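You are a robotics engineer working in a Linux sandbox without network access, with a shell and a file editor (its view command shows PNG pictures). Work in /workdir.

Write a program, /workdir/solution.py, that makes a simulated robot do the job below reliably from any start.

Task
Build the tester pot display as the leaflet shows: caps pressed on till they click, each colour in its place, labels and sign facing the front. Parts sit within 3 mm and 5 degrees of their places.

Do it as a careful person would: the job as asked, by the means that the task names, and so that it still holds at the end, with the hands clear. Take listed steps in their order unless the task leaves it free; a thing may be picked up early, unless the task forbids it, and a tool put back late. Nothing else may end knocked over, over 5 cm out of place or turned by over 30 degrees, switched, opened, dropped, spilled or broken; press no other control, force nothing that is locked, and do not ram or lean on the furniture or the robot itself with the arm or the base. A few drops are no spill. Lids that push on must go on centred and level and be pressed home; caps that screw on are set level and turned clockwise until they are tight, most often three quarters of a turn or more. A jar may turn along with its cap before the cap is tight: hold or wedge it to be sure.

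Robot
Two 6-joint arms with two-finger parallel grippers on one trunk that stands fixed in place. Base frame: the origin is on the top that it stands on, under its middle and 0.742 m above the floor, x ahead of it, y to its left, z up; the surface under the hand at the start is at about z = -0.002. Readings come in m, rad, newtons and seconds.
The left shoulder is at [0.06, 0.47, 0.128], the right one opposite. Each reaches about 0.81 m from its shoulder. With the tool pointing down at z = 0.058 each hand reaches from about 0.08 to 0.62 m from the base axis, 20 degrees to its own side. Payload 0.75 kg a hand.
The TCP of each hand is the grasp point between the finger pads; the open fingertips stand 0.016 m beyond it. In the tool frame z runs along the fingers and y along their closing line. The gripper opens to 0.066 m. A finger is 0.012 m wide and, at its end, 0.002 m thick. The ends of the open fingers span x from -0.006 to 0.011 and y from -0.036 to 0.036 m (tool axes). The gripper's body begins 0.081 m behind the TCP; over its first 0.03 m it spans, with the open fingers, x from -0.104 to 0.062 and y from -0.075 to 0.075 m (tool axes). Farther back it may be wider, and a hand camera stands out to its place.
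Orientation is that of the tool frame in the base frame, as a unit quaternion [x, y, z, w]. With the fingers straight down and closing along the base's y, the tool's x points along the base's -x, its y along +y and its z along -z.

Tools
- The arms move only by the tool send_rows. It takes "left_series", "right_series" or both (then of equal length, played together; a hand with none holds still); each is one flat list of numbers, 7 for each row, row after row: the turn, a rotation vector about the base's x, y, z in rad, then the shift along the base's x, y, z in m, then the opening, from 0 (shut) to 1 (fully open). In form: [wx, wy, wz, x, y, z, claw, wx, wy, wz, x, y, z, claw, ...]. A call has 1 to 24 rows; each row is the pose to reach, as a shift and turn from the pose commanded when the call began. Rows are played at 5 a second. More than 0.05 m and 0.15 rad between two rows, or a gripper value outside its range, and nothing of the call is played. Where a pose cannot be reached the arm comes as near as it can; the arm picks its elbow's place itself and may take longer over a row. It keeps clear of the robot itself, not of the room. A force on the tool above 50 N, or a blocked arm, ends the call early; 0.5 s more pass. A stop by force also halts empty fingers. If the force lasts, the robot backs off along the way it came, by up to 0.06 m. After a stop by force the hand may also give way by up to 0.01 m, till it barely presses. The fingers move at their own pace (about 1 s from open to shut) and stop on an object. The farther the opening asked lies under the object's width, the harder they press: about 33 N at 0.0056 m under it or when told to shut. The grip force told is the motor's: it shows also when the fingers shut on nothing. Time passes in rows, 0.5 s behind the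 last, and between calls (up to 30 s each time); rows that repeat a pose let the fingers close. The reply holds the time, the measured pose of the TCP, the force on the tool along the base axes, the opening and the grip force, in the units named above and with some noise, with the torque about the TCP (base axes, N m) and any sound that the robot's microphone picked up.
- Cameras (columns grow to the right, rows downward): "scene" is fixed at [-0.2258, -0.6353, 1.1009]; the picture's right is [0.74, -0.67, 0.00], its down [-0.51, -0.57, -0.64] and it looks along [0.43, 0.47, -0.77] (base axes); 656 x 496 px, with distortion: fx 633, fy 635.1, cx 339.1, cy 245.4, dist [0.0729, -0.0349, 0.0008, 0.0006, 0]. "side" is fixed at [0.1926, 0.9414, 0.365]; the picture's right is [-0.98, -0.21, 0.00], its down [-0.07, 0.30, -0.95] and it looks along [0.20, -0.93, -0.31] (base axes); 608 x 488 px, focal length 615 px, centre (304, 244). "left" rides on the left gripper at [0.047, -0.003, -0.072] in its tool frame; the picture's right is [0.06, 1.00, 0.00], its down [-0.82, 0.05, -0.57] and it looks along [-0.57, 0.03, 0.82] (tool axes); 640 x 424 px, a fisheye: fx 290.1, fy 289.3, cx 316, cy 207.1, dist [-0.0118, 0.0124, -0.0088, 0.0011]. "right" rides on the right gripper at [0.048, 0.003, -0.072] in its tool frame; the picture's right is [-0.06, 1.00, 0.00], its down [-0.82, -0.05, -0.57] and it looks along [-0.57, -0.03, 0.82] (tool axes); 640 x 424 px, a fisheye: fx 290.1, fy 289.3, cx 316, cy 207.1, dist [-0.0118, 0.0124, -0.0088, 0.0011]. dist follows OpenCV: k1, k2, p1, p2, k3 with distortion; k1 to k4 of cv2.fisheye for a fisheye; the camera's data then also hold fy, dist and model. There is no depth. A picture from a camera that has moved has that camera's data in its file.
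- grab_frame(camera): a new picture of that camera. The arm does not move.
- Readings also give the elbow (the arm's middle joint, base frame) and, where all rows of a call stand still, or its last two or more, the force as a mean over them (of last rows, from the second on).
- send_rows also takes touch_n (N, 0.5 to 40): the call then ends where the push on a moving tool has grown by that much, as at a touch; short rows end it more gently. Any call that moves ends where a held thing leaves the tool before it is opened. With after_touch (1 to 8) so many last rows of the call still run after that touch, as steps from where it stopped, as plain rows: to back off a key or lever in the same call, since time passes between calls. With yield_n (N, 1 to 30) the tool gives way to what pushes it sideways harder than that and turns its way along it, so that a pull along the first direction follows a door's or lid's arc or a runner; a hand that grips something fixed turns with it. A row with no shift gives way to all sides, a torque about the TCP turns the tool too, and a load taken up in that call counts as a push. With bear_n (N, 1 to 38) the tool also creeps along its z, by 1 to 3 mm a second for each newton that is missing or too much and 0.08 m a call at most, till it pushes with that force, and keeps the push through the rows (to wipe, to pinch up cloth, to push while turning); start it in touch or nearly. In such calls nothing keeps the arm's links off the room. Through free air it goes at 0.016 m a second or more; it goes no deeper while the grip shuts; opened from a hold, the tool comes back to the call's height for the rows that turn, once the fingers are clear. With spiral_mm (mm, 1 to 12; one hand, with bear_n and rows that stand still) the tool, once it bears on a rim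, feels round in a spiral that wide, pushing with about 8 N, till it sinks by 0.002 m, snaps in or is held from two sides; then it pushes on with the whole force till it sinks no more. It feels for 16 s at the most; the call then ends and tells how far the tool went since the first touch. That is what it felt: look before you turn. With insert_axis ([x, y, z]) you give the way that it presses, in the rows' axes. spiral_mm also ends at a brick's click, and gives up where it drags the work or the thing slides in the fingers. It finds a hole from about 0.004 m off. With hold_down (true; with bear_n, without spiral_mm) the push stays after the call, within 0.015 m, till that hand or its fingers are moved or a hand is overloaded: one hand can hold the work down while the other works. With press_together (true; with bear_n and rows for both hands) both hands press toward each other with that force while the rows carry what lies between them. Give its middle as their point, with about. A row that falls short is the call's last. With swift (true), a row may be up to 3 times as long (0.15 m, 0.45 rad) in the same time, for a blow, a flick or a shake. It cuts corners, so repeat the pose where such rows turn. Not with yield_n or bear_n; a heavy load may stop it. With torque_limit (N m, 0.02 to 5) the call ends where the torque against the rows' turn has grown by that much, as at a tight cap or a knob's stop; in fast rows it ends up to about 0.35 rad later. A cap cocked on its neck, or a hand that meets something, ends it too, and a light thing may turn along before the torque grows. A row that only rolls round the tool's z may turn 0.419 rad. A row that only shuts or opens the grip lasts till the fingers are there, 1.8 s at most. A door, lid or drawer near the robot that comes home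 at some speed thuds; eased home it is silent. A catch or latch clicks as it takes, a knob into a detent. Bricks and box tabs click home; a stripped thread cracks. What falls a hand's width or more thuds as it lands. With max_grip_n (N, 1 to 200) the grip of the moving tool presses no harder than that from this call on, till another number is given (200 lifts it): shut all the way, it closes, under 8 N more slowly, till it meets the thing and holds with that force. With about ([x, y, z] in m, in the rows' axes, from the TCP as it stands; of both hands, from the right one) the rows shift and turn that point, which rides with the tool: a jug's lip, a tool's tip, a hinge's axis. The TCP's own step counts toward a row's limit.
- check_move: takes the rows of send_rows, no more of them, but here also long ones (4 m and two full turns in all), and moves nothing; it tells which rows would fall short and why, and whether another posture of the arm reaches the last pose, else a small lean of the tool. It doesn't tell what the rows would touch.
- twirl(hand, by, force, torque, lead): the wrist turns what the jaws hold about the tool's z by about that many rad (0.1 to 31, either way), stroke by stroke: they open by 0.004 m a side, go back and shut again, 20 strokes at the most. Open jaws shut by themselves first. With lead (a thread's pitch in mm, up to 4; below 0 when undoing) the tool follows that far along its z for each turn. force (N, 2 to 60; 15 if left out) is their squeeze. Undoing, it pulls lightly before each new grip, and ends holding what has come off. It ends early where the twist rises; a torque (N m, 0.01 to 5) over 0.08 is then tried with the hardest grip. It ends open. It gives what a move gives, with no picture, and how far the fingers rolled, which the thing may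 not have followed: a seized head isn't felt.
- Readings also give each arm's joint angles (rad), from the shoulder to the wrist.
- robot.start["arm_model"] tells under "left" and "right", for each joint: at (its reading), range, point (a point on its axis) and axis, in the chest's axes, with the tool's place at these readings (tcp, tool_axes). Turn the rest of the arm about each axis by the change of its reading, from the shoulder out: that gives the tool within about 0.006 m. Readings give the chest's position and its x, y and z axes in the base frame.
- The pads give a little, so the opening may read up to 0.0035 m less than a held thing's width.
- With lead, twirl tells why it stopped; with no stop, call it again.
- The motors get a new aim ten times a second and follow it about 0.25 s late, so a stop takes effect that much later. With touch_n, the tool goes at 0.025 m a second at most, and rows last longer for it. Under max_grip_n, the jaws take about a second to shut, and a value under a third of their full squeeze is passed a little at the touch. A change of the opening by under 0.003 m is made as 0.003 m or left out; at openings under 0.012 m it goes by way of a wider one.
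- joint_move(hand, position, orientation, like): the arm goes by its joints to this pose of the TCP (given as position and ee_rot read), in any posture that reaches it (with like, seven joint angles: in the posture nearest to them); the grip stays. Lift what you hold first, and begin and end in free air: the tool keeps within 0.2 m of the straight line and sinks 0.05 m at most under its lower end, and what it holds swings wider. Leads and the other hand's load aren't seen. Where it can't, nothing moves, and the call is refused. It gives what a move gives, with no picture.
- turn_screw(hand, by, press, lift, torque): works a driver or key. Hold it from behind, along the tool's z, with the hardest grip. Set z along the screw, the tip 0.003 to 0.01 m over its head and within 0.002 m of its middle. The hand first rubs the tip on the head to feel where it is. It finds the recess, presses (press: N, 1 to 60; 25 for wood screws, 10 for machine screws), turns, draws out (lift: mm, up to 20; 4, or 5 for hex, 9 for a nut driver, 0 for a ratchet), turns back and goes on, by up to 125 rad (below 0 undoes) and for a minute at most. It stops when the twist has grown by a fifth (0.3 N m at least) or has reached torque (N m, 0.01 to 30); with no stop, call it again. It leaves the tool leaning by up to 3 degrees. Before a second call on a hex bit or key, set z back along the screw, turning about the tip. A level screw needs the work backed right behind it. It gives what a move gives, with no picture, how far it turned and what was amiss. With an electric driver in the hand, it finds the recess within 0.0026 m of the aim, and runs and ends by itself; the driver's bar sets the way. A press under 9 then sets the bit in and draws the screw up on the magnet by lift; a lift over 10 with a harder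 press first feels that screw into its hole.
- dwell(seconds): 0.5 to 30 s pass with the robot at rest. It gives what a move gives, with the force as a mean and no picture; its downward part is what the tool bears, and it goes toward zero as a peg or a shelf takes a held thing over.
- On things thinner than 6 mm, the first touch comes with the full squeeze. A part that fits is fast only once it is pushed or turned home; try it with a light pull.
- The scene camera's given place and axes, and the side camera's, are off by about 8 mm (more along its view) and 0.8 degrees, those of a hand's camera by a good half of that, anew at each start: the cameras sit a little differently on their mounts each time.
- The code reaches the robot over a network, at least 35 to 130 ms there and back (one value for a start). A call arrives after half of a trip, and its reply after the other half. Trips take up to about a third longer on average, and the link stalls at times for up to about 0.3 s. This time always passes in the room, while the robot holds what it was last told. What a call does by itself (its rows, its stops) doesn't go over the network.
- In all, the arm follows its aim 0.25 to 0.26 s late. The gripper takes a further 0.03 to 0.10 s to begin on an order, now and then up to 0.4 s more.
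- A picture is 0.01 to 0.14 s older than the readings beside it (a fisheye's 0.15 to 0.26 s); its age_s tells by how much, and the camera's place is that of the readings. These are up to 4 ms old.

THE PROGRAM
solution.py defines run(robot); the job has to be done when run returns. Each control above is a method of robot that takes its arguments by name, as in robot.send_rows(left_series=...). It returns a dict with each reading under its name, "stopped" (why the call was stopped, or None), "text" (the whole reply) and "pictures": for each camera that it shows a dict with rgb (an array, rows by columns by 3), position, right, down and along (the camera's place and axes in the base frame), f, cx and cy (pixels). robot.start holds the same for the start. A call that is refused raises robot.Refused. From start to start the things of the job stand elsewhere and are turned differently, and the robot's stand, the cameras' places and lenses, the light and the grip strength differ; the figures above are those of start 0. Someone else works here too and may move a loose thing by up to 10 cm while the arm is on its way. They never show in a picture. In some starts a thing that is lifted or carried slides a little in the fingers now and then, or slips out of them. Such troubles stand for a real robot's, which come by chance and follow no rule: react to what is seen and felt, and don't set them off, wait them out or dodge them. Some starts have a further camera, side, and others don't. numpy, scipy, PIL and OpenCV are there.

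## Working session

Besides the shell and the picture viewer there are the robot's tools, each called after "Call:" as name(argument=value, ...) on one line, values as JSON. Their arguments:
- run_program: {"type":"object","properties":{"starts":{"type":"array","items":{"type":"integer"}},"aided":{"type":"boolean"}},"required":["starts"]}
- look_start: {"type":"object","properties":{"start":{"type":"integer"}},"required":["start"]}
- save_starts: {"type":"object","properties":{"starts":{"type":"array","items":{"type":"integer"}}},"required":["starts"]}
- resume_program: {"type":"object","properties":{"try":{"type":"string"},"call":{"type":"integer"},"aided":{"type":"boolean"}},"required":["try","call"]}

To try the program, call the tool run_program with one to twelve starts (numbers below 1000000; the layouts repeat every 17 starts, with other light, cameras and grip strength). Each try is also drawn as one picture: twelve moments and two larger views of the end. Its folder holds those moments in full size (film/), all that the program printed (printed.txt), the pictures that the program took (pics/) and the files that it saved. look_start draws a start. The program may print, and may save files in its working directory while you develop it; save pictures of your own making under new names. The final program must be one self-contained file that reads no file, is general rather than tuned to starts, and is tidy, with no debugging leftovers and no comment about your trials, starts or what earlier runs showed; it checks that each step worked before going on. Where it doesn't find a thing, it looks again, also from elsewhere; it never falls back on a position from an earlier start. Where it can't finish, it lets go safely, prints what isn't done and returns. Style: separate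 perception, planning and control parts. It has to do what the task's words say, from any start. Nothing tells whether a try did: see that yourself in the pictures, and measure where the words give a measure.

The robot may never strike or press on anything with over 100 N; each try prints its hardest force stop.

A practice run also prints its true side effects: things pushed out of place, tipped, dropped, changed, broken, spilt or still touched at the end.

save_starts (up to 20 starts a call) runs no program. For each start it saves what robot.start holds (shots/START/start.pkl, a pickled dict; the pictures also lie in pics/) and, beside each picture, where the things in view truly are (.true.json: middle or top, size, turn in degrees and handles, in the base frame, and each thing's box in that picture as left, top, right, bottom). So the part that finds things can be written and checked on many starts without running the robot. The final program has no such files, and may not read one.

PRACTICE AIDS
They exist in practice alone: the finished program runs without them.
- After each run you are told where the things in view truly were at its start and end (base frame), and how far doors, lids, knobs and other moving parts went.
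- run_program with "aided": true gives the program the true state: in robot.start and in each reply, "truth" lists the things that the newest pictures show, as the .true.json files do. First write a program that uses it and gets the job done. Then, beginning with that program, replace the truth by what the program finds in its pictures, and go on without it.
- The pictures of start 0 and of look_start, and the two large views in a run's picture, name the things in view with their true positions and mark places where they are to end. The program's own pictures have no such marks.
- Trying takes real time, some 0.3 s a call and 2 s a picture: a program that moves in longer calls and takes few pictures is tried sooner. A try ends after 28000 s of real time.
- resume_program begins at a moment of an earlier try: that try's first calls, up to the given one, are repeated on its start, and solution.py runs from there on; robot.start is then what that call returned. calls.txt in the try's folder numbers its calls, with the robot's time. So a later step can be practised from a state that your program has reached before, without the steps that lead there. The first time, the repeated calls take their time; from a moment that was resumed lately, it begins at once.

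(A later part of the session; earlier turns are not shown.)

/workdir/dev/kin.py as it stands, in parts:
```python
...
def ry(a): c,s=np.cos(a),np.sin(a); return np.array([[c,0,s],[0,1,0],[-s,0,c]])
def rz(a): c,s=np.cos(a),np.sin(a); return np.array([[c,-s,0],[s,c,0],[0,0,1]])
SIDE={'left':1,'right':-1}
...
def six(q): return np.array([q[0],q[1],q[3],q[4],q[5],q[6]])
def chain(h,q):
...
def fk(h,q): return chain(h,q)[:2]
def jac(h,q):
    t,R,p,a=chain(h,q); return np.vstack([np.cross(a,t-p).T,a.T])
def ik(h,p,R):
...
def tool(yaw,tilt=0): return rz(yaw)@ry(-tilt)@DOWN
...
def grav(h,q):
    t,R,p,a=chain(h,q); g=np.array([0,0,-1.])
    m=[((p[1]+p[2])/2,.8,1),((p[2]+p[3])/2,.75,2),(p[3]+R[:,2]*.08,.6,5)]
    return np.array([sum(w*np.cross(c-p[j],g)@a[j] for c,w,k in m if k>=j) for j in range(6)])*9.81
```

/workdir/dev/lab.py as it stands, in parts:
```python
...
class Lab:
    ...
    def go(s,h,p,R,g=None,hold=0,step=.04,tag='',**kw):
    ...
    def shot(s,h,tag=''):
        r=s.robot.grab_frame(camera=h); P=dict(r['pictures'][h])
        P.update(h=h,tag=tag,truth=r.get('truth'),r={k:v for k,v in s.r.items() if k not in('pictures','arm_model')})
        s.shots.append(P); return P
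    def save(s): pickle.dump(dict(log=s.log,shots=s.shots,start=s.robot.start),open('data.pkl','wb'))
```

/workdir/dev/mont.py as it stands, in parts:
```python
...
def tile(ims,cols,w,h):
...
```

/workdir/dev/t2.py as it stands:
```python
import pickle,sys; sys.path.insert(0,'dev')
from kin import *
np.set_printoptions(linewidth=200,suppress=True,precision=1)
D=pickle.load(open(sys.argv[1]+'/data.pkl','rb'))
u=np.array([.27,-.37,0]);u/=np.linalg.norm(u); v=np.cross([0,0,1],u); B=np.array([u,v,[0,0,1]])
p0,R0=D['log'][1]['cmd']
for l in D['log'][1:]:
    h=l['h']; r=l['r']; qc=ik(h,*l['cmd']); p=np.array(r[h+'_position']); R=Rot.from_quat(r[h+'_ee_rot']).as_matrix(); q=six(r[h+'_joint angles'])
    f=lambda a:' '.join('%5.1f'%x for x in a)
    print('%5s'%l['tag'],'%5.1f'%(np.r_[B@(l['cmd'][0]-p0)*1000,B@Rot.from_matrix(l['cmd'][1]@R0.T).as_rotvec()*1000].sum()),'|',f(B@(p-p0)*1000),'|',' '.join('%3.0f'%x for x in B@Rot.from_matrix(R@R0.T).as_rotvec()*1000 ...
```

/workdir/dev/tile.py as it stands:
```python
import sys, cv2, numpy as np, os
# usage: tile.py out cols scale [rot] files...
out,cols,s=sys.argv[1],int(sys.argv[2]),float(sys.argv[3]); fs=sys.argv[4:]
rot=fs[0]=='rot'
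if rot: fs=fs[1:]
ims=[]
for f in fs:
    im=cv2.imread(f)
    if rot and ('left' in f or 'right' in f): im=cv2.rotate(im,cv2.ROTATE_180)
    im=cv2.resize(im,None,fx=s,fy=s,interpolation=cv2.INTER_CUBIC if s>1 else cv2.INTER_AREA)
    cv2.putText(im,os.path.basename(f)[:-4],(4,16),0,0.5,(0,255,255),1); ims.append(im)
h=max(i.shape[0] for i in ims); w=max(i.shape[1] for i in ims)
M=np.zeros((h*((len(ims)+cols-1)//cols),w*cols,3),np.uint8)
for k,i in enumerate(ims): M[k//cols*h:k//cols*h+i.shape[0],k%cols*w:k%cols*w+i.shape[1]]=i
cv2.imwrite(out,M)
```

```bash
cd /workdir; python3 dev/t2.py $(ls -d runs/* | tail -1)
```

```text
 sync   0.0 |  -0.3   1.5  -0.5 |   2   8  14 |  -3   6 -10  -2  11  10 |   0   1   3
  tan   0.3 |  -0.5   1.2  -2.8 |   3   7   7 |  -1   6  -1  -2   1   7 |  -1  -1   2
  tan   0.6 |  -0.4   1.2  -2.8 |   3   7   7 |  -0   6  -1  -2   1   8 |  -1   0   1
  tan   0.9 |  -0.4   1.2  -2.8 |   3   7   7 |   1   6  -1  -2   1   9 |   0   1   2
  tan   1.2 |  -0.4   1.2  -2.8 |   3   7   5 |   1   6  -1  -2   1   7 |  -0  -0   2
  tan   1.5 |  -0.4   1.2  -2.8 |   3   7   5 |   2   6  -1  -2   1   8 |   1   0   2
  tan   1.8 |  -0.7   1.1  -3.7 |   3   7   5 |   3   6   3  -2  -1   9 |   2  -0   2
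  tan   2.1 |  -0.7   1.1  -3.8 |   2   8   3 |   3   6   3  -2  -1   7 |  -0  -0   1
  tan   2.4 |  -0.7   1.1  -3.8 |   2   8   3 |   4   6   3  -2  -1   8 |  -0  -0   2
  tan   2.7 |  -1.1   1.3  -4.2 |   2   8   3 |   4   6   3  -2  -1   6 |   2  -0   2
  tan   3.0 |  -1.2   1.5  -4.3 |   2   8   3 |   5   6   4  -2  -1   7 |  -2  -0   0
  tan   3.3 |  -1.2   1.5  -4.3 |   2   8   3 |   6   6   4  -2  -1   8 |  -2  -1   1
  tan   3.6 |  -1.2   2.1  -4.2 |   2   8   3 |   4   6   4  -2  -1   7 |  -2  -0  -0
  tan   3.9 |  -1.2   2.6  -4.2 |   2   8   3 |   3   6   4  -2  -1   6 |  -2  -1   1
  tan   4.2 |  -1.1   2.7  -4.3 |   2   8   3 |   4   6   4  -2  -1   7 |  -2  -1   1
  tan   4.5 |  -1.5   3.4  -4.5 |   2   8   3 |   3   6   4  -2  -1   5 |  -2   0   1
  tan   4.8 |  -1.5   3.4  -4.5 |   2   8   3 |   4   6   4  -2  -1   6 |  -1   0   2
  tan   5.1 |  -1.6   4.0  -4.5 |   2   8   3 |   3   6   4  -2  -1   5 |   0   0   2
  tan   5.4 |  -1.6   4.0  -4.5 |   2   8   3 |   3   6   4  -2  -1   5 |   1   0   1
  tan   5.7 |  -1.6   4.0  -4.5 |   2   8   3 |   4   6   4  -2  -1   6 |  -0  -0   1
  tan   6.0 |  -1.6   4.0  -4.5 |   2   8   3 |   5   6   4  -2  -1   7 |  -1  -0  -0
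  tan   6.3 |  -1.3   4.7  -4.3 |   2   8   3 |   3   6   4  -2  -1   6 |  -3  -0  -0
  tan   6.6 |  -1.3   4.8  -4.3 |   2   8   3 |   4   6   4  -2  -1   7 |   0  -1   2
  tan   6.9 |  -1.3   4.8  -4.3 |   2   8   3 |   5   6   4  -2  -1   8 |   1  -0   3
  tan   7.2 |  -1.3   5.3  -4.3 |   2   8   3 |   5   6   4  -2  -1   6 |   2  -0   2
  tan   7.5 |  -1.3   5.3  -4.3 |   2   8   3 |   5   6   4  -2  -1   7 |   2  -1   2
  tan   7.8 |  -1.4   5.9  -4.7 |   3  11   3 |   6   6   4  -2  -1   8 |   2   0   2
  tan   8.1 |  -1.4   5.9  -4.7 |   3  11   3 |   6   6   4  -2  -1   8 |   3  -0   2
  tan   8.4 |  -2.4   6.2  -5.9 |   2  13   3 |   5   6  10  -2  -3   7 |   3   0   2
  tan   8.7 |  -2.4   6.2  -6.0 |   2  13   3 |   6   6  10  -2  -4   8 |   3  -0   2
  tan   9.0 |  -2.3   6.7  -6.0 |   2  13   3 |   6   6  10  -2  -4   8 |   3   1   2
  tan   8.7 |  -2.2   7.0  -6.0 |   2  13   3 |   4   6  10  -2  -4   6 |   1  -2   1
  tan   8.4 |  -2.3   7.0  -6.0 |   2  13   3 |   3   6  10  -2  -4   5 |  -1  -1   0
  tan   8.1 |  -2.3   7.0  -6.0 |   2  13   3 |   2   6  10  -2  -4   4 |   1  -1   0
  tan   7.8 |  -2.3   7.0  -6.0 |   2  13   3 |   2   6  10  -2  -4   4 |  -0   0   1
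  tan   7.5 |  -2.3   7.0  -6.0 |   2  13   3 |   1   6  10  -2  -4   3 |   1   0   2
  tan   7.2 |  -2.3   7.0  -6.0 |   2  13   3 |   0   6  10  -2  -4   2 |  -1   1   0
  tan   6.9 |  -2.3   7.0  -6.0 |   2  13   3 |  -0   6  10  -2  -4   2 |  -1   0   1
  tan   6.6 |  -2.1   6.5  -6.1 |   2  13   3 |   1   6  10  -2  -4   3 |  -2   1   0
  tan   6.3 |  -2.1   6.0  -6.1 |   2  13   3 |   2   6  10  -2  -4   2 |  -4  -0   0
  tan   6.0 |  -2.2   5.2  -6.1 |   2  13   3 |   3   6  10  -2  -4   4 |  -0  -0   1
  tan   5.7 |  -2.2   5.2  -6.1 |   2  13   3 |   2   6  10  -2  -4   3 |  -3  -0  -1
  tan   5.4 |  -2.2   5.2  -6.1 |   2  13   3 |   1   6  10  -2  -4   2 |  -4  -0  -1
  tan   5.1 |  -2.2   5.2  -6.1 |   2  13   3 |   1   6  10  -2  -4   2 |  -1  -0   0
  tan   4.8 |  -2.2   4.6  -6.1 |   2  13   3 |   2   6  10  -2  -4   3 |  -1   0   0
  tan   4.5 |  -2.3   4.4  -5.9 |   2  13   3 |   1   6  10  -2  -4   2 |  -1   1   1
  tan   4.2 |  -2.3   4.4  -5.9 |   2  13   3 |   1   6  10  -2  -4   2 |  -0   0   0
  tan   3.9 |  -2.4   3.7  -6.1 |   2  13   3 |   2   6  10  -2  -4   2 |  -2   1  -0
  tan   3.6 |  -2.4   3.7  -6.1 |   2  13   3 |   1   6  10  -2  -4   1 |  -2   1   0
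  tan   3.3 |  -2.4   3.7  -6.1 |   2  13   3 |   1   6  10  -2  -4   1 |  -2  -0   0
  tan   3.0 |  -2.4   3.7  -6.1 |   2  13   3 |   0   6  10  -2  -4   0 |  -4   1  -0
  tan   2.7 |  -2.4   3.2  -6.1 |   2  13   3 |  -1   6  10  -2  -4   1 |  -4   1   0
  tan   2.4 |  -2.3   3.2  -6.1 |   2  13   3 |  -1   6  10  -2  -4   1 |  -4  -0  -1
  tan   2.1 |  -2.3   2.8  -6.3 |   2  13   3 |  -1   6  10  -2  -4   0 |  -5   0  -0
  tan   1.8 |  -2.3   2.2  -6.3 |   2  13   3 |   1   6  10  -2  -4   2 |  -5   1  -1
  tan   1.5 |  -2.3   1.6  -6.1 |   2  13   3 |   2   6  10  -2  -4   3 |  -4   1  -0
  tan   1.2 |  -2.3   1.4  -6.1 |   2  13   3 |   1   6  10  -2  -4   2 |  -5   0  -1
  tan   0.9 |  -2.3   1.4  -6.1 |   2  13   3 |   1   6  10  -2  -4   2 |  -5  -0  -1
  tan   0.6 |  -2.2   0.5  -6.2 |   2  13   3 |  -0   6  10  -2  -4   2 |  -3  -0  -0
  tan   0.3 |  -2.2   0.5  -6.2 |   2  13   3 |  -1   6  10  -2  -4   1 |  -3  -0   0
  tan   0.0 |  -2.2   0.5  -6.2 |   2  13   3 |  -1   6  10  -2  -4   1 |  -4  -0  -1
 same   0.0 |  -2.2   0.5  -6.2 |   2  13   3 |  -1   6  10  -2  -4   1 |  -3  -1   0
 same   0.0 |  -2.2   0.5  -6.2 |   2  13   3 |  -1   6  10  -2  -4   1 |  -3   1   1
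 same   0.0 |  -2.2   0.5  -6.2 |   2  13   3 |  -1   6  10  -2  -4   1 |  -2  -0   0
 same   0.0 |  -2.2   0.5  -6.2 |   2  13   3 |  -1   6  10  -2  -4   1 |  -3  -0   0
 same   0.0 |  -2.2   0.5  -6.2 |   2  13   3 |   1   6  10  -2  -4   1 |  -4   1  -0
 same   0.0 |  -2.2   0.5  -6.2 |   2  13   3 |   1   6  10  -2  -4   1 |  -4   1   0
   wz   2.0 |  -2.2   0.5  -6.2 |   2  13   3 |   1   6  10  -2  -4  -1 |  -3   1  -0
   wz   4.0 |  -2.2   0.5  -6.2 |   2  13   3 |   1   6  10  -2  -4  -3 |  -5   0   1
   wz   6.0 |  -2.2   0.5  -6.2 |   2  13   3 |   1   6  10  -2  -4  -5 |  -4   0  -1
   wz   8.0 |  -2.2   0.5  -6.2 |   2  13   3 |   1   6  10  -2  -4  -7 |  -4   0  -0
   wz  10.0 |  -3.6   0.5  -5.9 |   3  18  11 |   1   6  10  -2   3  -0 |  -7   0  -1
   wz  12.0 |  -3.6   0.5  -5.9 |   3  18  11 |   1   6  10  -2   3  -2 |  -7   0  -1
   wz  14.0 |  -3.6   0.5  -5.9 |   3  18  11 |   1   6  10  -2   3  -4 |  -6  -1  -2
   wz  16.0 |  -3.6   0.5  -5.9 |   3  18  11 |   1   6  10  -2   3  -6 |  -6  -0  -2
   wz  18.0 |  -3.6  -0.1  -5.9 |  -1  18  14 |   1   6  10   2   3  -6 |  -6   1  -1
   wz  20.0 |  -3.6  -0.1  -5.9 |  -1  18  14 |  -1   6  10   2   3  -8 |  -6  -1  -1
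   wz  22.0 |  -3.6  -0.1  -5.9 |  -1  18  14 |   1   6  10   2   3  -8 |  -6   1  -1
   wz  24.0 |  -3.6   0.0  -5.9 |  -1  18  23 |   1   6  10   0   3  -2 |  -5   1  -1
   wz  26.0 |  -3.6   0.2  -5.9 |   1  17  22 |   1   6  10   0   3  -4 |  -6   0  -1
   wz  28.0 |  -3.6   0.2  -5.9 |   1  17  22 |   1   6  10   0   3  -6 |  -4  -0  -0
   wz  30.0 |  -3.6   0.2  -5.9 |   1  17  22 |   1   6  10   0   3  -8 |  -6  -1  -1
   wz  32.0 |  -3.6   0.3  -5.9 |   1  17  31 |   1   6  10   0   3  -1 |  -4  -0  -1
   wz  34.0 |  -3.6   0.3  -6.3 |   0  19  31 |   1   8  10   0   3  -3 |  -6  -0  -1
   wz  36.0 |  -3.6   0.3  -6.3 |   0  19  31 |   1   8  10   0   3  -5 |  -6  -0  -1
   wz  38.0 |  -3.6   0.3  -6.3 |   0  19  31 |   1   8  10   0   3  -7 |  -8   1  -2
   wz  40.0 |  -3.6   0.3  -6.3 |   0  19  31 |   1   8  10   0   3  -9 |  -6  -0  -1
```

```bash
cd /workdir; cat > dev/t4.py <<'E'
import pickle,sys; sys.path.insert(0,'dev')
from kin import *
np.set_printoptions(linewidth=200,suppress=True,precision=3)
for s in range(2):
  D=pickle.load(open(f'runs/006_start{s}/data.pkl','rb'))
  for h in SIDE:
    L=[l for l in D['log'] if l['h']==h]; rows=[]
    for b in L:
        q=six(b['r'][h+'_joint angles']); e=q-ik(h,*b['cmd']); tau=jac(h,q).T@np.r_[b['r'][h+'_contact_force'],b['r'][h+'_torque']]
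        rows.append((e,grav(h,q),tau))
    e,g,tau=map(np.array,zip(*rows)); out=''
    for j in range(6):
        A=np.c_[e[:,j],g[:,j],1+0*e[:,j]]; x=np.linalg.lstsq(A,tau[:,j],rcond=None)[0]; out+=' |q%d K %.0f g %.2f c %.2f sd %.2f/%.2f'%(j,*x,np.std(A@x-tau[:,j]),np.std(tau[:,j]))
    print(s,h[0],out)
D=pickle.load(open(f'runs/005_start0/data.pkl','rb')); h='left'
for b in D['log'][5:30]+D['log'][54:78:2]:
    q=six(b['r'][h+'_joint angles']); e=q-ik(h,*b['cmd']); tau=jac(h,q).T@np.r_[b['r'][h+'_contact_force'],b['r'][h+'_torque']]; print(np.round(e*1000).astype(int),np.round(tau,2))
E
python3 dev/t4.py
```

```text
0 l  |q0 K 9 g 0.00 c 0.01 sd 0.26/0.26 |q1 K 29 g -0.06 c -0.17 sd 0.59/0.73 |q2 K 106 g 1.08 c -3.57 sd 0.70/1.19 |q3 K 6 g 0.08 c 0.02 sd 0.16/0.16 |q4 K -2 g 1.07 c -0.19 sd 0.55/0.56 |q5 K 1 g 0.00 c 0.00 sd 0.02/0.03
0 r  |q0 K 16 g 0.00 c 0.04 sd 0.26/0.28 |q1 K 13 g -0.00 c -0.06 sd 0.56/0.60 |q2 K 143 g -0.91 c 2.06 sd 0.70/1.39 |q3 K 12 g -0.65 c 0.02 sd 0.14/0.15 |q4 K -17 g 0.81 c -0.07 sd 0.71/0.73 |q5 K 0 g 0.00 c 0.00 sd 0.03/0.03
1 l  |q0 K 8 g 0.00 c -0.02 sd 0.21/0.21 |q1 K 18 g 0.01 c -0.14 sd 0.55/0.62 |q2 K 93 g -1.02 c 2.44 sd 0.82/1.13 |q3 K 2 g -0.10 c -0.00 sd 0.13/0.13 |q4 K -3 g 0.26 c -0.19 sd 0.64/0.64 |q5 K 0 g 0.00 c 0.00 sd 0.02/0.02
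1 r  |q0 K 21 g 0.00 c -0.00 sd 0.21/0.22 |q1 K 15 g 0.03 c -0.14 sd 0.56/0.60 |q2 K 124 g -1.30 c 3.03 sd 0.71/1.29 |q3 K 7 g -0.11 c 0.00 sd 0.13/0.13 |q4 K 38 g 0.22 c -0.04 sd 0.68/0.71 |q5 K 1 g 0.00 c 0.00 sd 0.03/0.03
[ -3 -13  -1  12   3   0] [ 0.14 -0.53 -0.53  0.03 -0.03 -0.01]
[ -3 -13  10  12  -1  -2] [ 0.1  -0.46  0.34  0.01  0.54  0.03]
[ -3 -12  13  12  -4  -4] [-0.05  0.8   2.2  -0.06  1.19  0.01]
[ -3 -12  14  12  -4  -4] [-0.31  0.92  2.39 -0.2   1.29  0.01]
[ -3 -14  16  12  -5  -4] [ 0.08  0.36  2.1  -0.03  1.35 -0.03]
[ -3 -15  18  12  -5  -4] [-0.1   0.43  2.11 -0.1   1.34 -0.03]
[ -3 -17  19  12  -6  -4] [ 0.29  0.8   2.39  0.1   1.41 -0.01]
[ -3 -10   8  12  -2  -6] [0.46 0.3  1.22 0.13 0.7  0.02]
[-3 -3 -1 12  2 -6] [ 0.15 -0.27 -0.75  0.05 -0.4   0.01]
[-5  4 -4 12  5 -6] [ 0.06 -0.7  -1.67  0.05 -0.86  0.01]
[-5 11 -8 12  5 -7] [-0.15 -0.77 -1.92 -0.1  -1.02  0.03]
[ -5  18 -11  12   7  -7] [-0.19 -0.69 -2.12 -0.13 -1.24 -0.02]
[-5 24 -6 12  6 -7] [-0.08  0.   -1.91 -0.07 -1.37  0.  ]
[-6 27 -5 12  5 -9] [-0.11 -0.21 -2.49 -0.05 -1.73  0.01]
[-6 29 -6 12  5 -9] [-0.38  0.04 -2.22 -0.14 -1.63  0.02]
[-6 29 -8 12  7 -9] [-0.41 -0.14 -2.33 -0.16 -1.59 -0.01]
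[-6 27 -6 12  9 -9] [-0.3  -0.11 -2.43 -0.07 -1.67  0.02]
[-6 27 -6 12  8 -9] [-0.29 -0.15 -2.13 -0.12 -1.47  0.01]
[-6 25 -5 12  9 -9] [-0.13 -0.08 -2.26 -0.04 -1.58  0.02]
[-6 18  7 12  4 -9] [-0.11  0.69  0.33 -0.05 -0.07 -0.02]
[-6 11 10 12  0 -9] [ 0.15  0.93  1.39  0.06  0.48 -0.03]
[-6  5 13 12 -2 -9] [ 0.1   1.38  1.86  0.02  0.65 -0.03]
[-6 -2 15 12 -2 -9] [ 0.07  1.    1.98 -0.01  0.91 -0.02]
[-6 -9 16 12 -4 -9] [-0.06  0.82  2.14 -0.01  1.12 -0.01]
[ -6 -14  15  12  -3  -9] [0.09 0.92 2.5  0.04 1.36 0.01]
[ -3 -11  14  12  -3  -6] [-0.16  0.53  2.08 -0.05  1.23  0.03]
[-3 -8 12 12 -1 -6] [-0.07  1.07  2.21  0.01  1.11  0.01]
[-3 -5 10 12 -1 -6] [-0.2   1.03  2.11 -0.05  1.    0.03]
[-3 -5  6 12  4 -6] [ 0.14 -0.19  0.34  0.06  0.42 -0.02]
[-3 -8 -2 12  4 -6] [-0.17 -0.78 -0.53 -0.09  0.08 -0.02]
[ -3 -11  -6  12   5  -6] [ 0.58 -1.17 -1.18  0.28 -0.25  0.01]
[ -3 -12  -6  12   5  -6] [ 0.18 -1.12 -1.16  0.08 -0.25 -0.02]
[ -3 -15   0  12   3  -6] [ 0.04 -0.97 -0.97  0.04 -0.2  -0.01]
[ -3 -15   0  12   5  -6] [ 0.41 -1.12 -1.01  0.24 -0.13  0.02]
[ -3 -15   7  12  -4  -6] [-0.02 -0.28  0.38 -0.02  0.36  0.02]
[ -3 -11  16  12  -6  -6] [0.35 0.61 1.48 0.16 0.73 0.02]
[-3 -8 22 12 -7 -6] [0.24 0.99 2.16 0.14 1.06 0.03]
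```

```bash
cd /workdir; cat > solution.py <<'E'
import sys; sys.path.insert(0,'/workdir/dev')
from lab import *
def run(robot):
    L=Lab(robot)
    def view(h,P,d,yaw,t,tag,safe=.2):
        R=tool(yaw,t); p=np.array(P)-R@(np.array([.047,0,-.072])+d*np.array([-.40,0,.917]))
        if ik(h,p,R) is None: print('no',tag,yaw,t); return
        if L.tag!=tag:
            c=L.cmd[h]; L.go(h,[*c[0][:2],max(c[0][2],.17)],c[1]); L.go(h,[*(p[:2]*.9+.1*np.array([.06,.47*SIDE[h]])),max(p[2],.17)],R); L.tag=tag
        L.go(h,p,R,hold=2); L.shot(h,tag)
    L.tag=''
    L.go('right',[.3,-.3,.2],tool(0))
    for y,t in((-.3,0),(-.3,.5),(-.3,.8),(-1.2,.7)): view('left',[.177,.186,.035],.14,y+.6,t,'pot')
    for y,t,d in((0,0,.15),(0,.5,.17),(-.2,.6,.2),(-1.3,.1,.18)): view('left',[.545,.35,.075],d,y,t,'arch')
    L.go('left',[.35,.35,.22],tool(0))
    for y,t in((.3,.2),(.6,.5),(.8,.8)): view('right',[.473,-.057,.05],.15,y,t,'post')
    for y,t in((.3,.1),(.3,.5),(.5,.7)): view('right',[.53,-.19,.02],.15,y,t,'cap')
    for y,t,d in((0,.2,.17),(0,.55,.17),(1.,.2,.18)): view('right',[.621,-.274,.06],d,y,t,'sign')
    for y,t in((0,-.3),(0,.3),(1.3,0)): view('right',[.39,-.14,.01],.14,y,t,'shelf')
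    for y,t in((-1.2,.2),(-1.3,.6)): view('right',[.36,-.325,.10],.19,y,t,'rack')
    L.go('right',[.3,-.25,.22],tool(0))
    L.save()
E
```

```text
(no output)
```

Call:
run_program(starts=[0])

```text
start 0: the program ran to its end; ended at 72 s after 61 calls; force stops 0; side effects: none; picture: runs/008_start0/film.png
truly, at the start (base frame, m): display base middle [0.322, 0.086, 0.011], turned -98.0 degrees; short post middle [0.143, -0.366, 0.036], turned 31.0 degrees; short post middle [0.473, -0.057, 0.036], turned 98.0 degrees; long post middle [0.355, -0.324, 0.069], turned -112.0 degrees; long post middle [0.411, -0.346, 0.069], turned -112.0 degrees; long shelf middle [0.324, -0.128, 0.003], turned 170.0 degrees; short shelf middle [0.303, -0.21, 0.003], turned -8.0 degrees; sign arch middle [0.545, 0.35, 0.046], turned -100.0 degrees; header sign middle [0.621, -0.274, 0.038], turned -107.0 degrees; red tester pot middle [0.41, 0.379, 0.024], turned 64.0 degrees; orange tester pot middle [0.49, 0.446, 0.024], turned -126.0 degrees; yellow tester pot middle [0.177, 0.186, 0.024], turned -88.0 degrees; green tester pot middle [0.407, 0.455, 0.024], turned -134.0 degrees; teal tester pot middle [0.293, 0.471, 0.024], turned -67.0 degrees; blue tester pot middle [0.518, 0.142, 0.024], turned -165.0 degrees; purple tester pot middle [0.226, 0.288, 0.024], turned -66.0 degrees
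truly, at the end (base frame, m): display base middle [0.322, 0.086, 0.011], turned -98.0 degrees; short post middle [0.143, -0.366, 0.036], turned 31.0 degrees; short post middle [0.473, -0.057, 0.036], turned 98.0 degrees; long post middle [0.355, -0.324, 0.069], turned -112.0 degrees; long post middle [0.411, -0.346, 0.069], turned -112.0 degrees; long shelf middle [0.324, -0.128, 0.003], turned 170.0 degrees; short shelf middle [0.303, -0.21, 0.003], turned -8.0 degrees; sign arch middle [0.545, 0.35, 0.046], turned -100.0 degrees; header sign middle [0.621, -0.274, 0.038], turned -107.0 degrees; red tester pot middle [0.41, 0.379, 0.024], turned 64.0 degrees; orange tester pot middle [0.49, 0.446, 0.024], turned -126.0 degrees; yellow tester pot middle [0.177, 0.186, 0.024], turned -88.0 degrees; green tester pot middle [0.407, 0.455, 0.024], turned -134.0 degrees; teal tester pot middle [0.293, 0.471, 0.024], turned -67.0 degrees; blue tester pot middle [0.518, 0.142, 0.024], turned -165.0 degrees; purple tester pot middle [0.226, 0.288, 0.024], turned -66.0 degrees
```

```bash
cd /workdir; cat > dev/t5.py <<'E'
import pickle,sys; sys.path.insert(0,'dev')
import cv2; from mont import tile
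D=pickle.load(open(sys.argv[1]+'/data.pkl','rb'))
ims=[(f"{i} {p['tag']}",cv2.resize(p['rgb'][::-1,::-1][124:424,170:470],None,fx=1.3,fy=1.3,interpolation=cv2.INTER_CUBIC)) for i,p in enumerate(D['shots'])]
cv2.imwrite('view/a.png',tile(ims,5,390,390)[...,::-1])
E
python3 dev/t5.py $(ls -d runs/* | tail -1)
```

```text
(no output)
```

View /workdir/view/a.png

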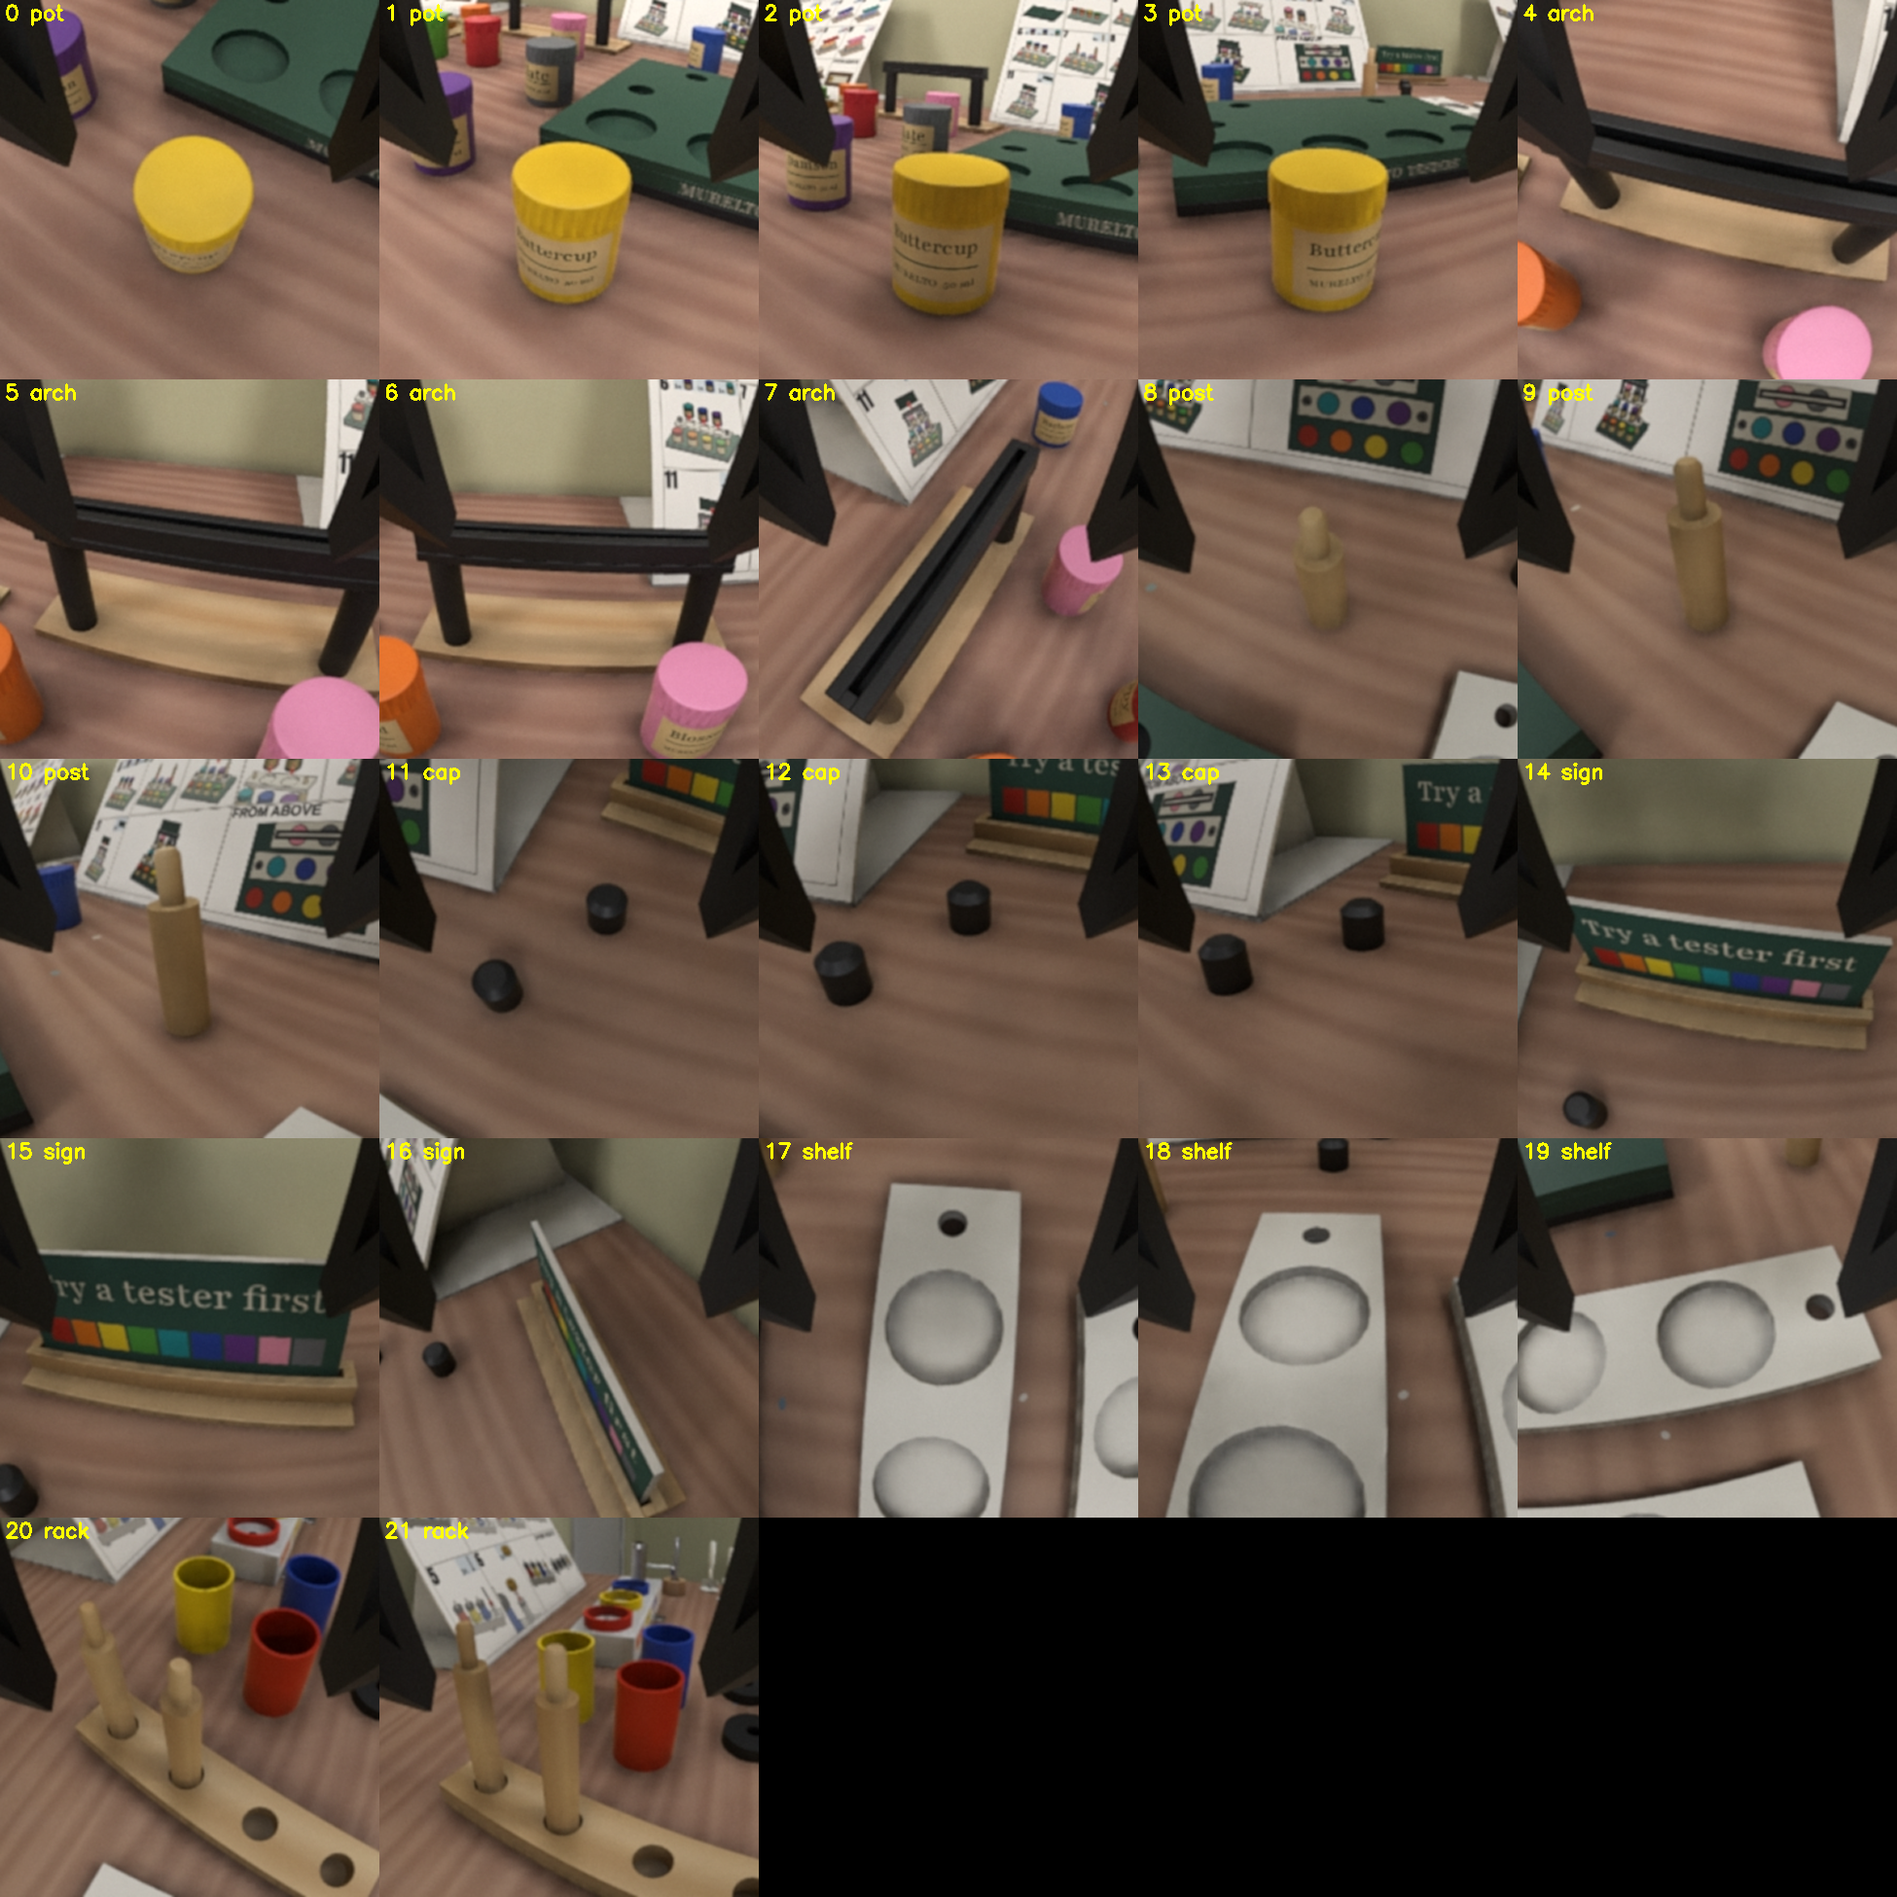

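```bash
cd /workdir
cat > solution.py <<'E'
import sys; sys.path.insert(0,'/workdir/dev')
from lab import *
def run(robot):
    L=Lab(robot)
    L.go('right',[.3,-.3,.25],tool(0))
    for h in SIDE:
        L.go(h,[.38,.25*SIDE[h],.22],tool(-.3*SIDE[h],.45))
        for g in(1,.8,.6,.45,.3,.15,0,1):
            L.go(h,*L.cmd[h],g=g,hold=5); L.shot(h,'finger')
    L.go('left',[.3,.3,.25],tool(-1.57))
    L.go('left',[.25,.22,.26],tool(-1.57,.95))
    for y in(0,.8,1.57,2.4,3.14):
        L.go('right',[.25,-.10,.14],tool(y),hold=2); L.shot('left','body'); L.robot.grab_frame(camera='side')
    L.save()
E
cat > dev/t6.py <<'E'
import pickle,sys; sys.path.insert(0,'dev')
import kin; from kin import *; from cam import *
from scipy.optimize import least_squares
np.set_printoptions(linewidth=200,suppress=True,precision=4)
D=[l for s in range(3) for l in pickle.load(open(f'runs/006_start{s}/data.pkl','rb'))['log']]
for h in SIDE:
    Q=[six(l['r'][h+'_joint angles']) for l in D if l['h']==h]; P=[l['r'][h+'_position'] for l in D if l['h']==h]
    def f(x):
        r=[]
        for q,p in zip(Q,P):
            t,R,pts,ax=chain(h,q); R0=rz(-SIDE[h]*q[0]); R1=R0@ry(q[1]); R2=R1@ry(q[2])
            r.append(t+R@x[:3]+R1@[x[3],0,x[4]]+R2@[x[5],0,x[6]]+x[7:10]-p)
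        return np.concatenate(r)*1000
    r=least_squares(f,np.zeros(10)); print(h,r.x*1000,r.fun.std(),f(np.zeros(10)).std())
S=pickle.load(open('runs/004_start0/data.pkl','rb'))['shots']
for h in SIDE:
    M=[];MR=[]
    for P in S:
        if P['h']==h:
            R=fk(h,six(P['r'][h+'_joint angles']))[1]; c=Cam(P); M.append(R.T@(c.p-P['r'][h+'_position'])); MR.append(R.T@c.R)
    print(h,np.median(M,0)*1000,np.std(M,0)*1000,'\n',Rot.from_matrix(MR).mean().as_matrix().T)
E
python3 dev/t6.py
```

```text
left [-0.0693  0.0027  0.0342 -0.3781 -0.0129  0.0059 -0.1171  0.0602 -0.0512  0.0558] 0.2637252850623444 0.33362877327628143
right [-0.1105  0.0331  0.0384 -0.3464 -0.0405 -0.3054 -0.1384  0.0599 -0.0342 -0.2376] 0.2625669588813385 0.29802559396229195
left [ 46.6354  -3.2745 -72.6092] [0.1894 0.1892 0.1516] 
 [[ 0.0612  0.9981  0.0005]
 [-0.8162  0.0503 -0.5756]
 [-0.5745  0.0349  0.8177]]
right [ 47.211    3.1033 -71.5119] [0.1597 0.1573 0.1465] 
 [[-0.0603  0.9982 -0.    ]
 [-0.8162 -0.0493 -0.5757]
 [-0.5746 -0.0347  0.8177]]
```

Call:
run_program(starts=[0])

```text
start 0: the program ran to its end; ended at 55 s after 52 calls; force stops 0; side effects: none; picture: runs/009_start0/film.png
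truly, at the start (base frame, m): display base middle [0.322, 0.086, 0.011], turned -98.0 degrees; short post middle [0.143, -0.366, 0.036], turned 31.0 degrees; short post middle [0.473, -0.057, 0.036], turned 98.0 degrees; long post middle [0.355, -0.324, 0.069], turned -112.0 degrees; long post middle [0.411, -0.346, 0.069], turned -112.0 degrees; long shelf middle [0.324, -0.128, 0.003], turned 170.0 degrees; short shelf middle [0.303, -0.21, 0.003], turned -8.0 degrees; sign arch middle [0.545, 0.35, 0.046], turned -100.0 degrees; header sign middle [0.621, -0.274, 0.038], turned -107.0 degrees; red tester pot middle [0.41, 0.379, 0.024], turned 64.0 degrees; orange tester pot middle [0.49, 0.446, 0.024], turned -126.0 degrees; yellow tester pot middle [0.177, 0.186, 0.024], turned -88.0 degrees; green tester pot middle [0.407, 0.455, 0.024], turned -134.0 degrees; teal tester pot middle [0.293, 0.471, 0.024], turned -67.0 degrees; blue tester pot middle [0.518, 0.142, 0.024], turned -165.0 degrees; purple tester pot middle [0.226, 0.288, 0.024], turned -66.0 degrees
truly, at the end (base frame, m): display base middle [0.322, 0.086, 0.011], turned -98.0 degrees; short post middle [0.143, -0.366, 0.036], turned 31.0 degrees; short post middle [0.473, -0.057, 0.036], turned 98.0 degrees; long post middle [0.355, -0.324, 0.069], turned -112.0 degrees; long post middle [0.411, -0.346, 0.069], turned -112.0 degrees; long shelf middle [0.324, -0.128, 0.003], turned 170.0 degrees; short shelf middle [0.303, -0.21, 0.003], turned -8.0 degrees; sign arch middle [0.545, 0.35, 0.046], turned -100.0 degrees; header sign middle [0.621, -0.274, 0.038], turned -107.0 degrees; red tester pot middle [0.41, 0.379, 0.024], turned 64.0 degrees; orange tester pot middle [0.49, 0.446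, 0.024], turned -126.0 degrees; yellow tester pot middle [0.177, 0.186, 0.024], turned -88.0 degrees; green tester pot middle [0.407, 0.455, 0.024], turned -134.0 degrees; teal tester pot middle [0.293, 0.471, 0.024], turned -67.0 degrees; blue tester pot middle [0.518, 0.142, 0.024], turned -165.0 degrees; purple tester pot middle [0.226, 0.288, 0.024], turned -66.0 degrees
```

```bash
cd /workdir; d=$(ls -d runs/* | tail -1); echo $d; python3 dev/tile.py view/a.png 3 1 rot $(ls $d/pics/*left.png | sed -n '2p;5p;8p;10p;12p;14p')
```

```text
runs/009_start0
```

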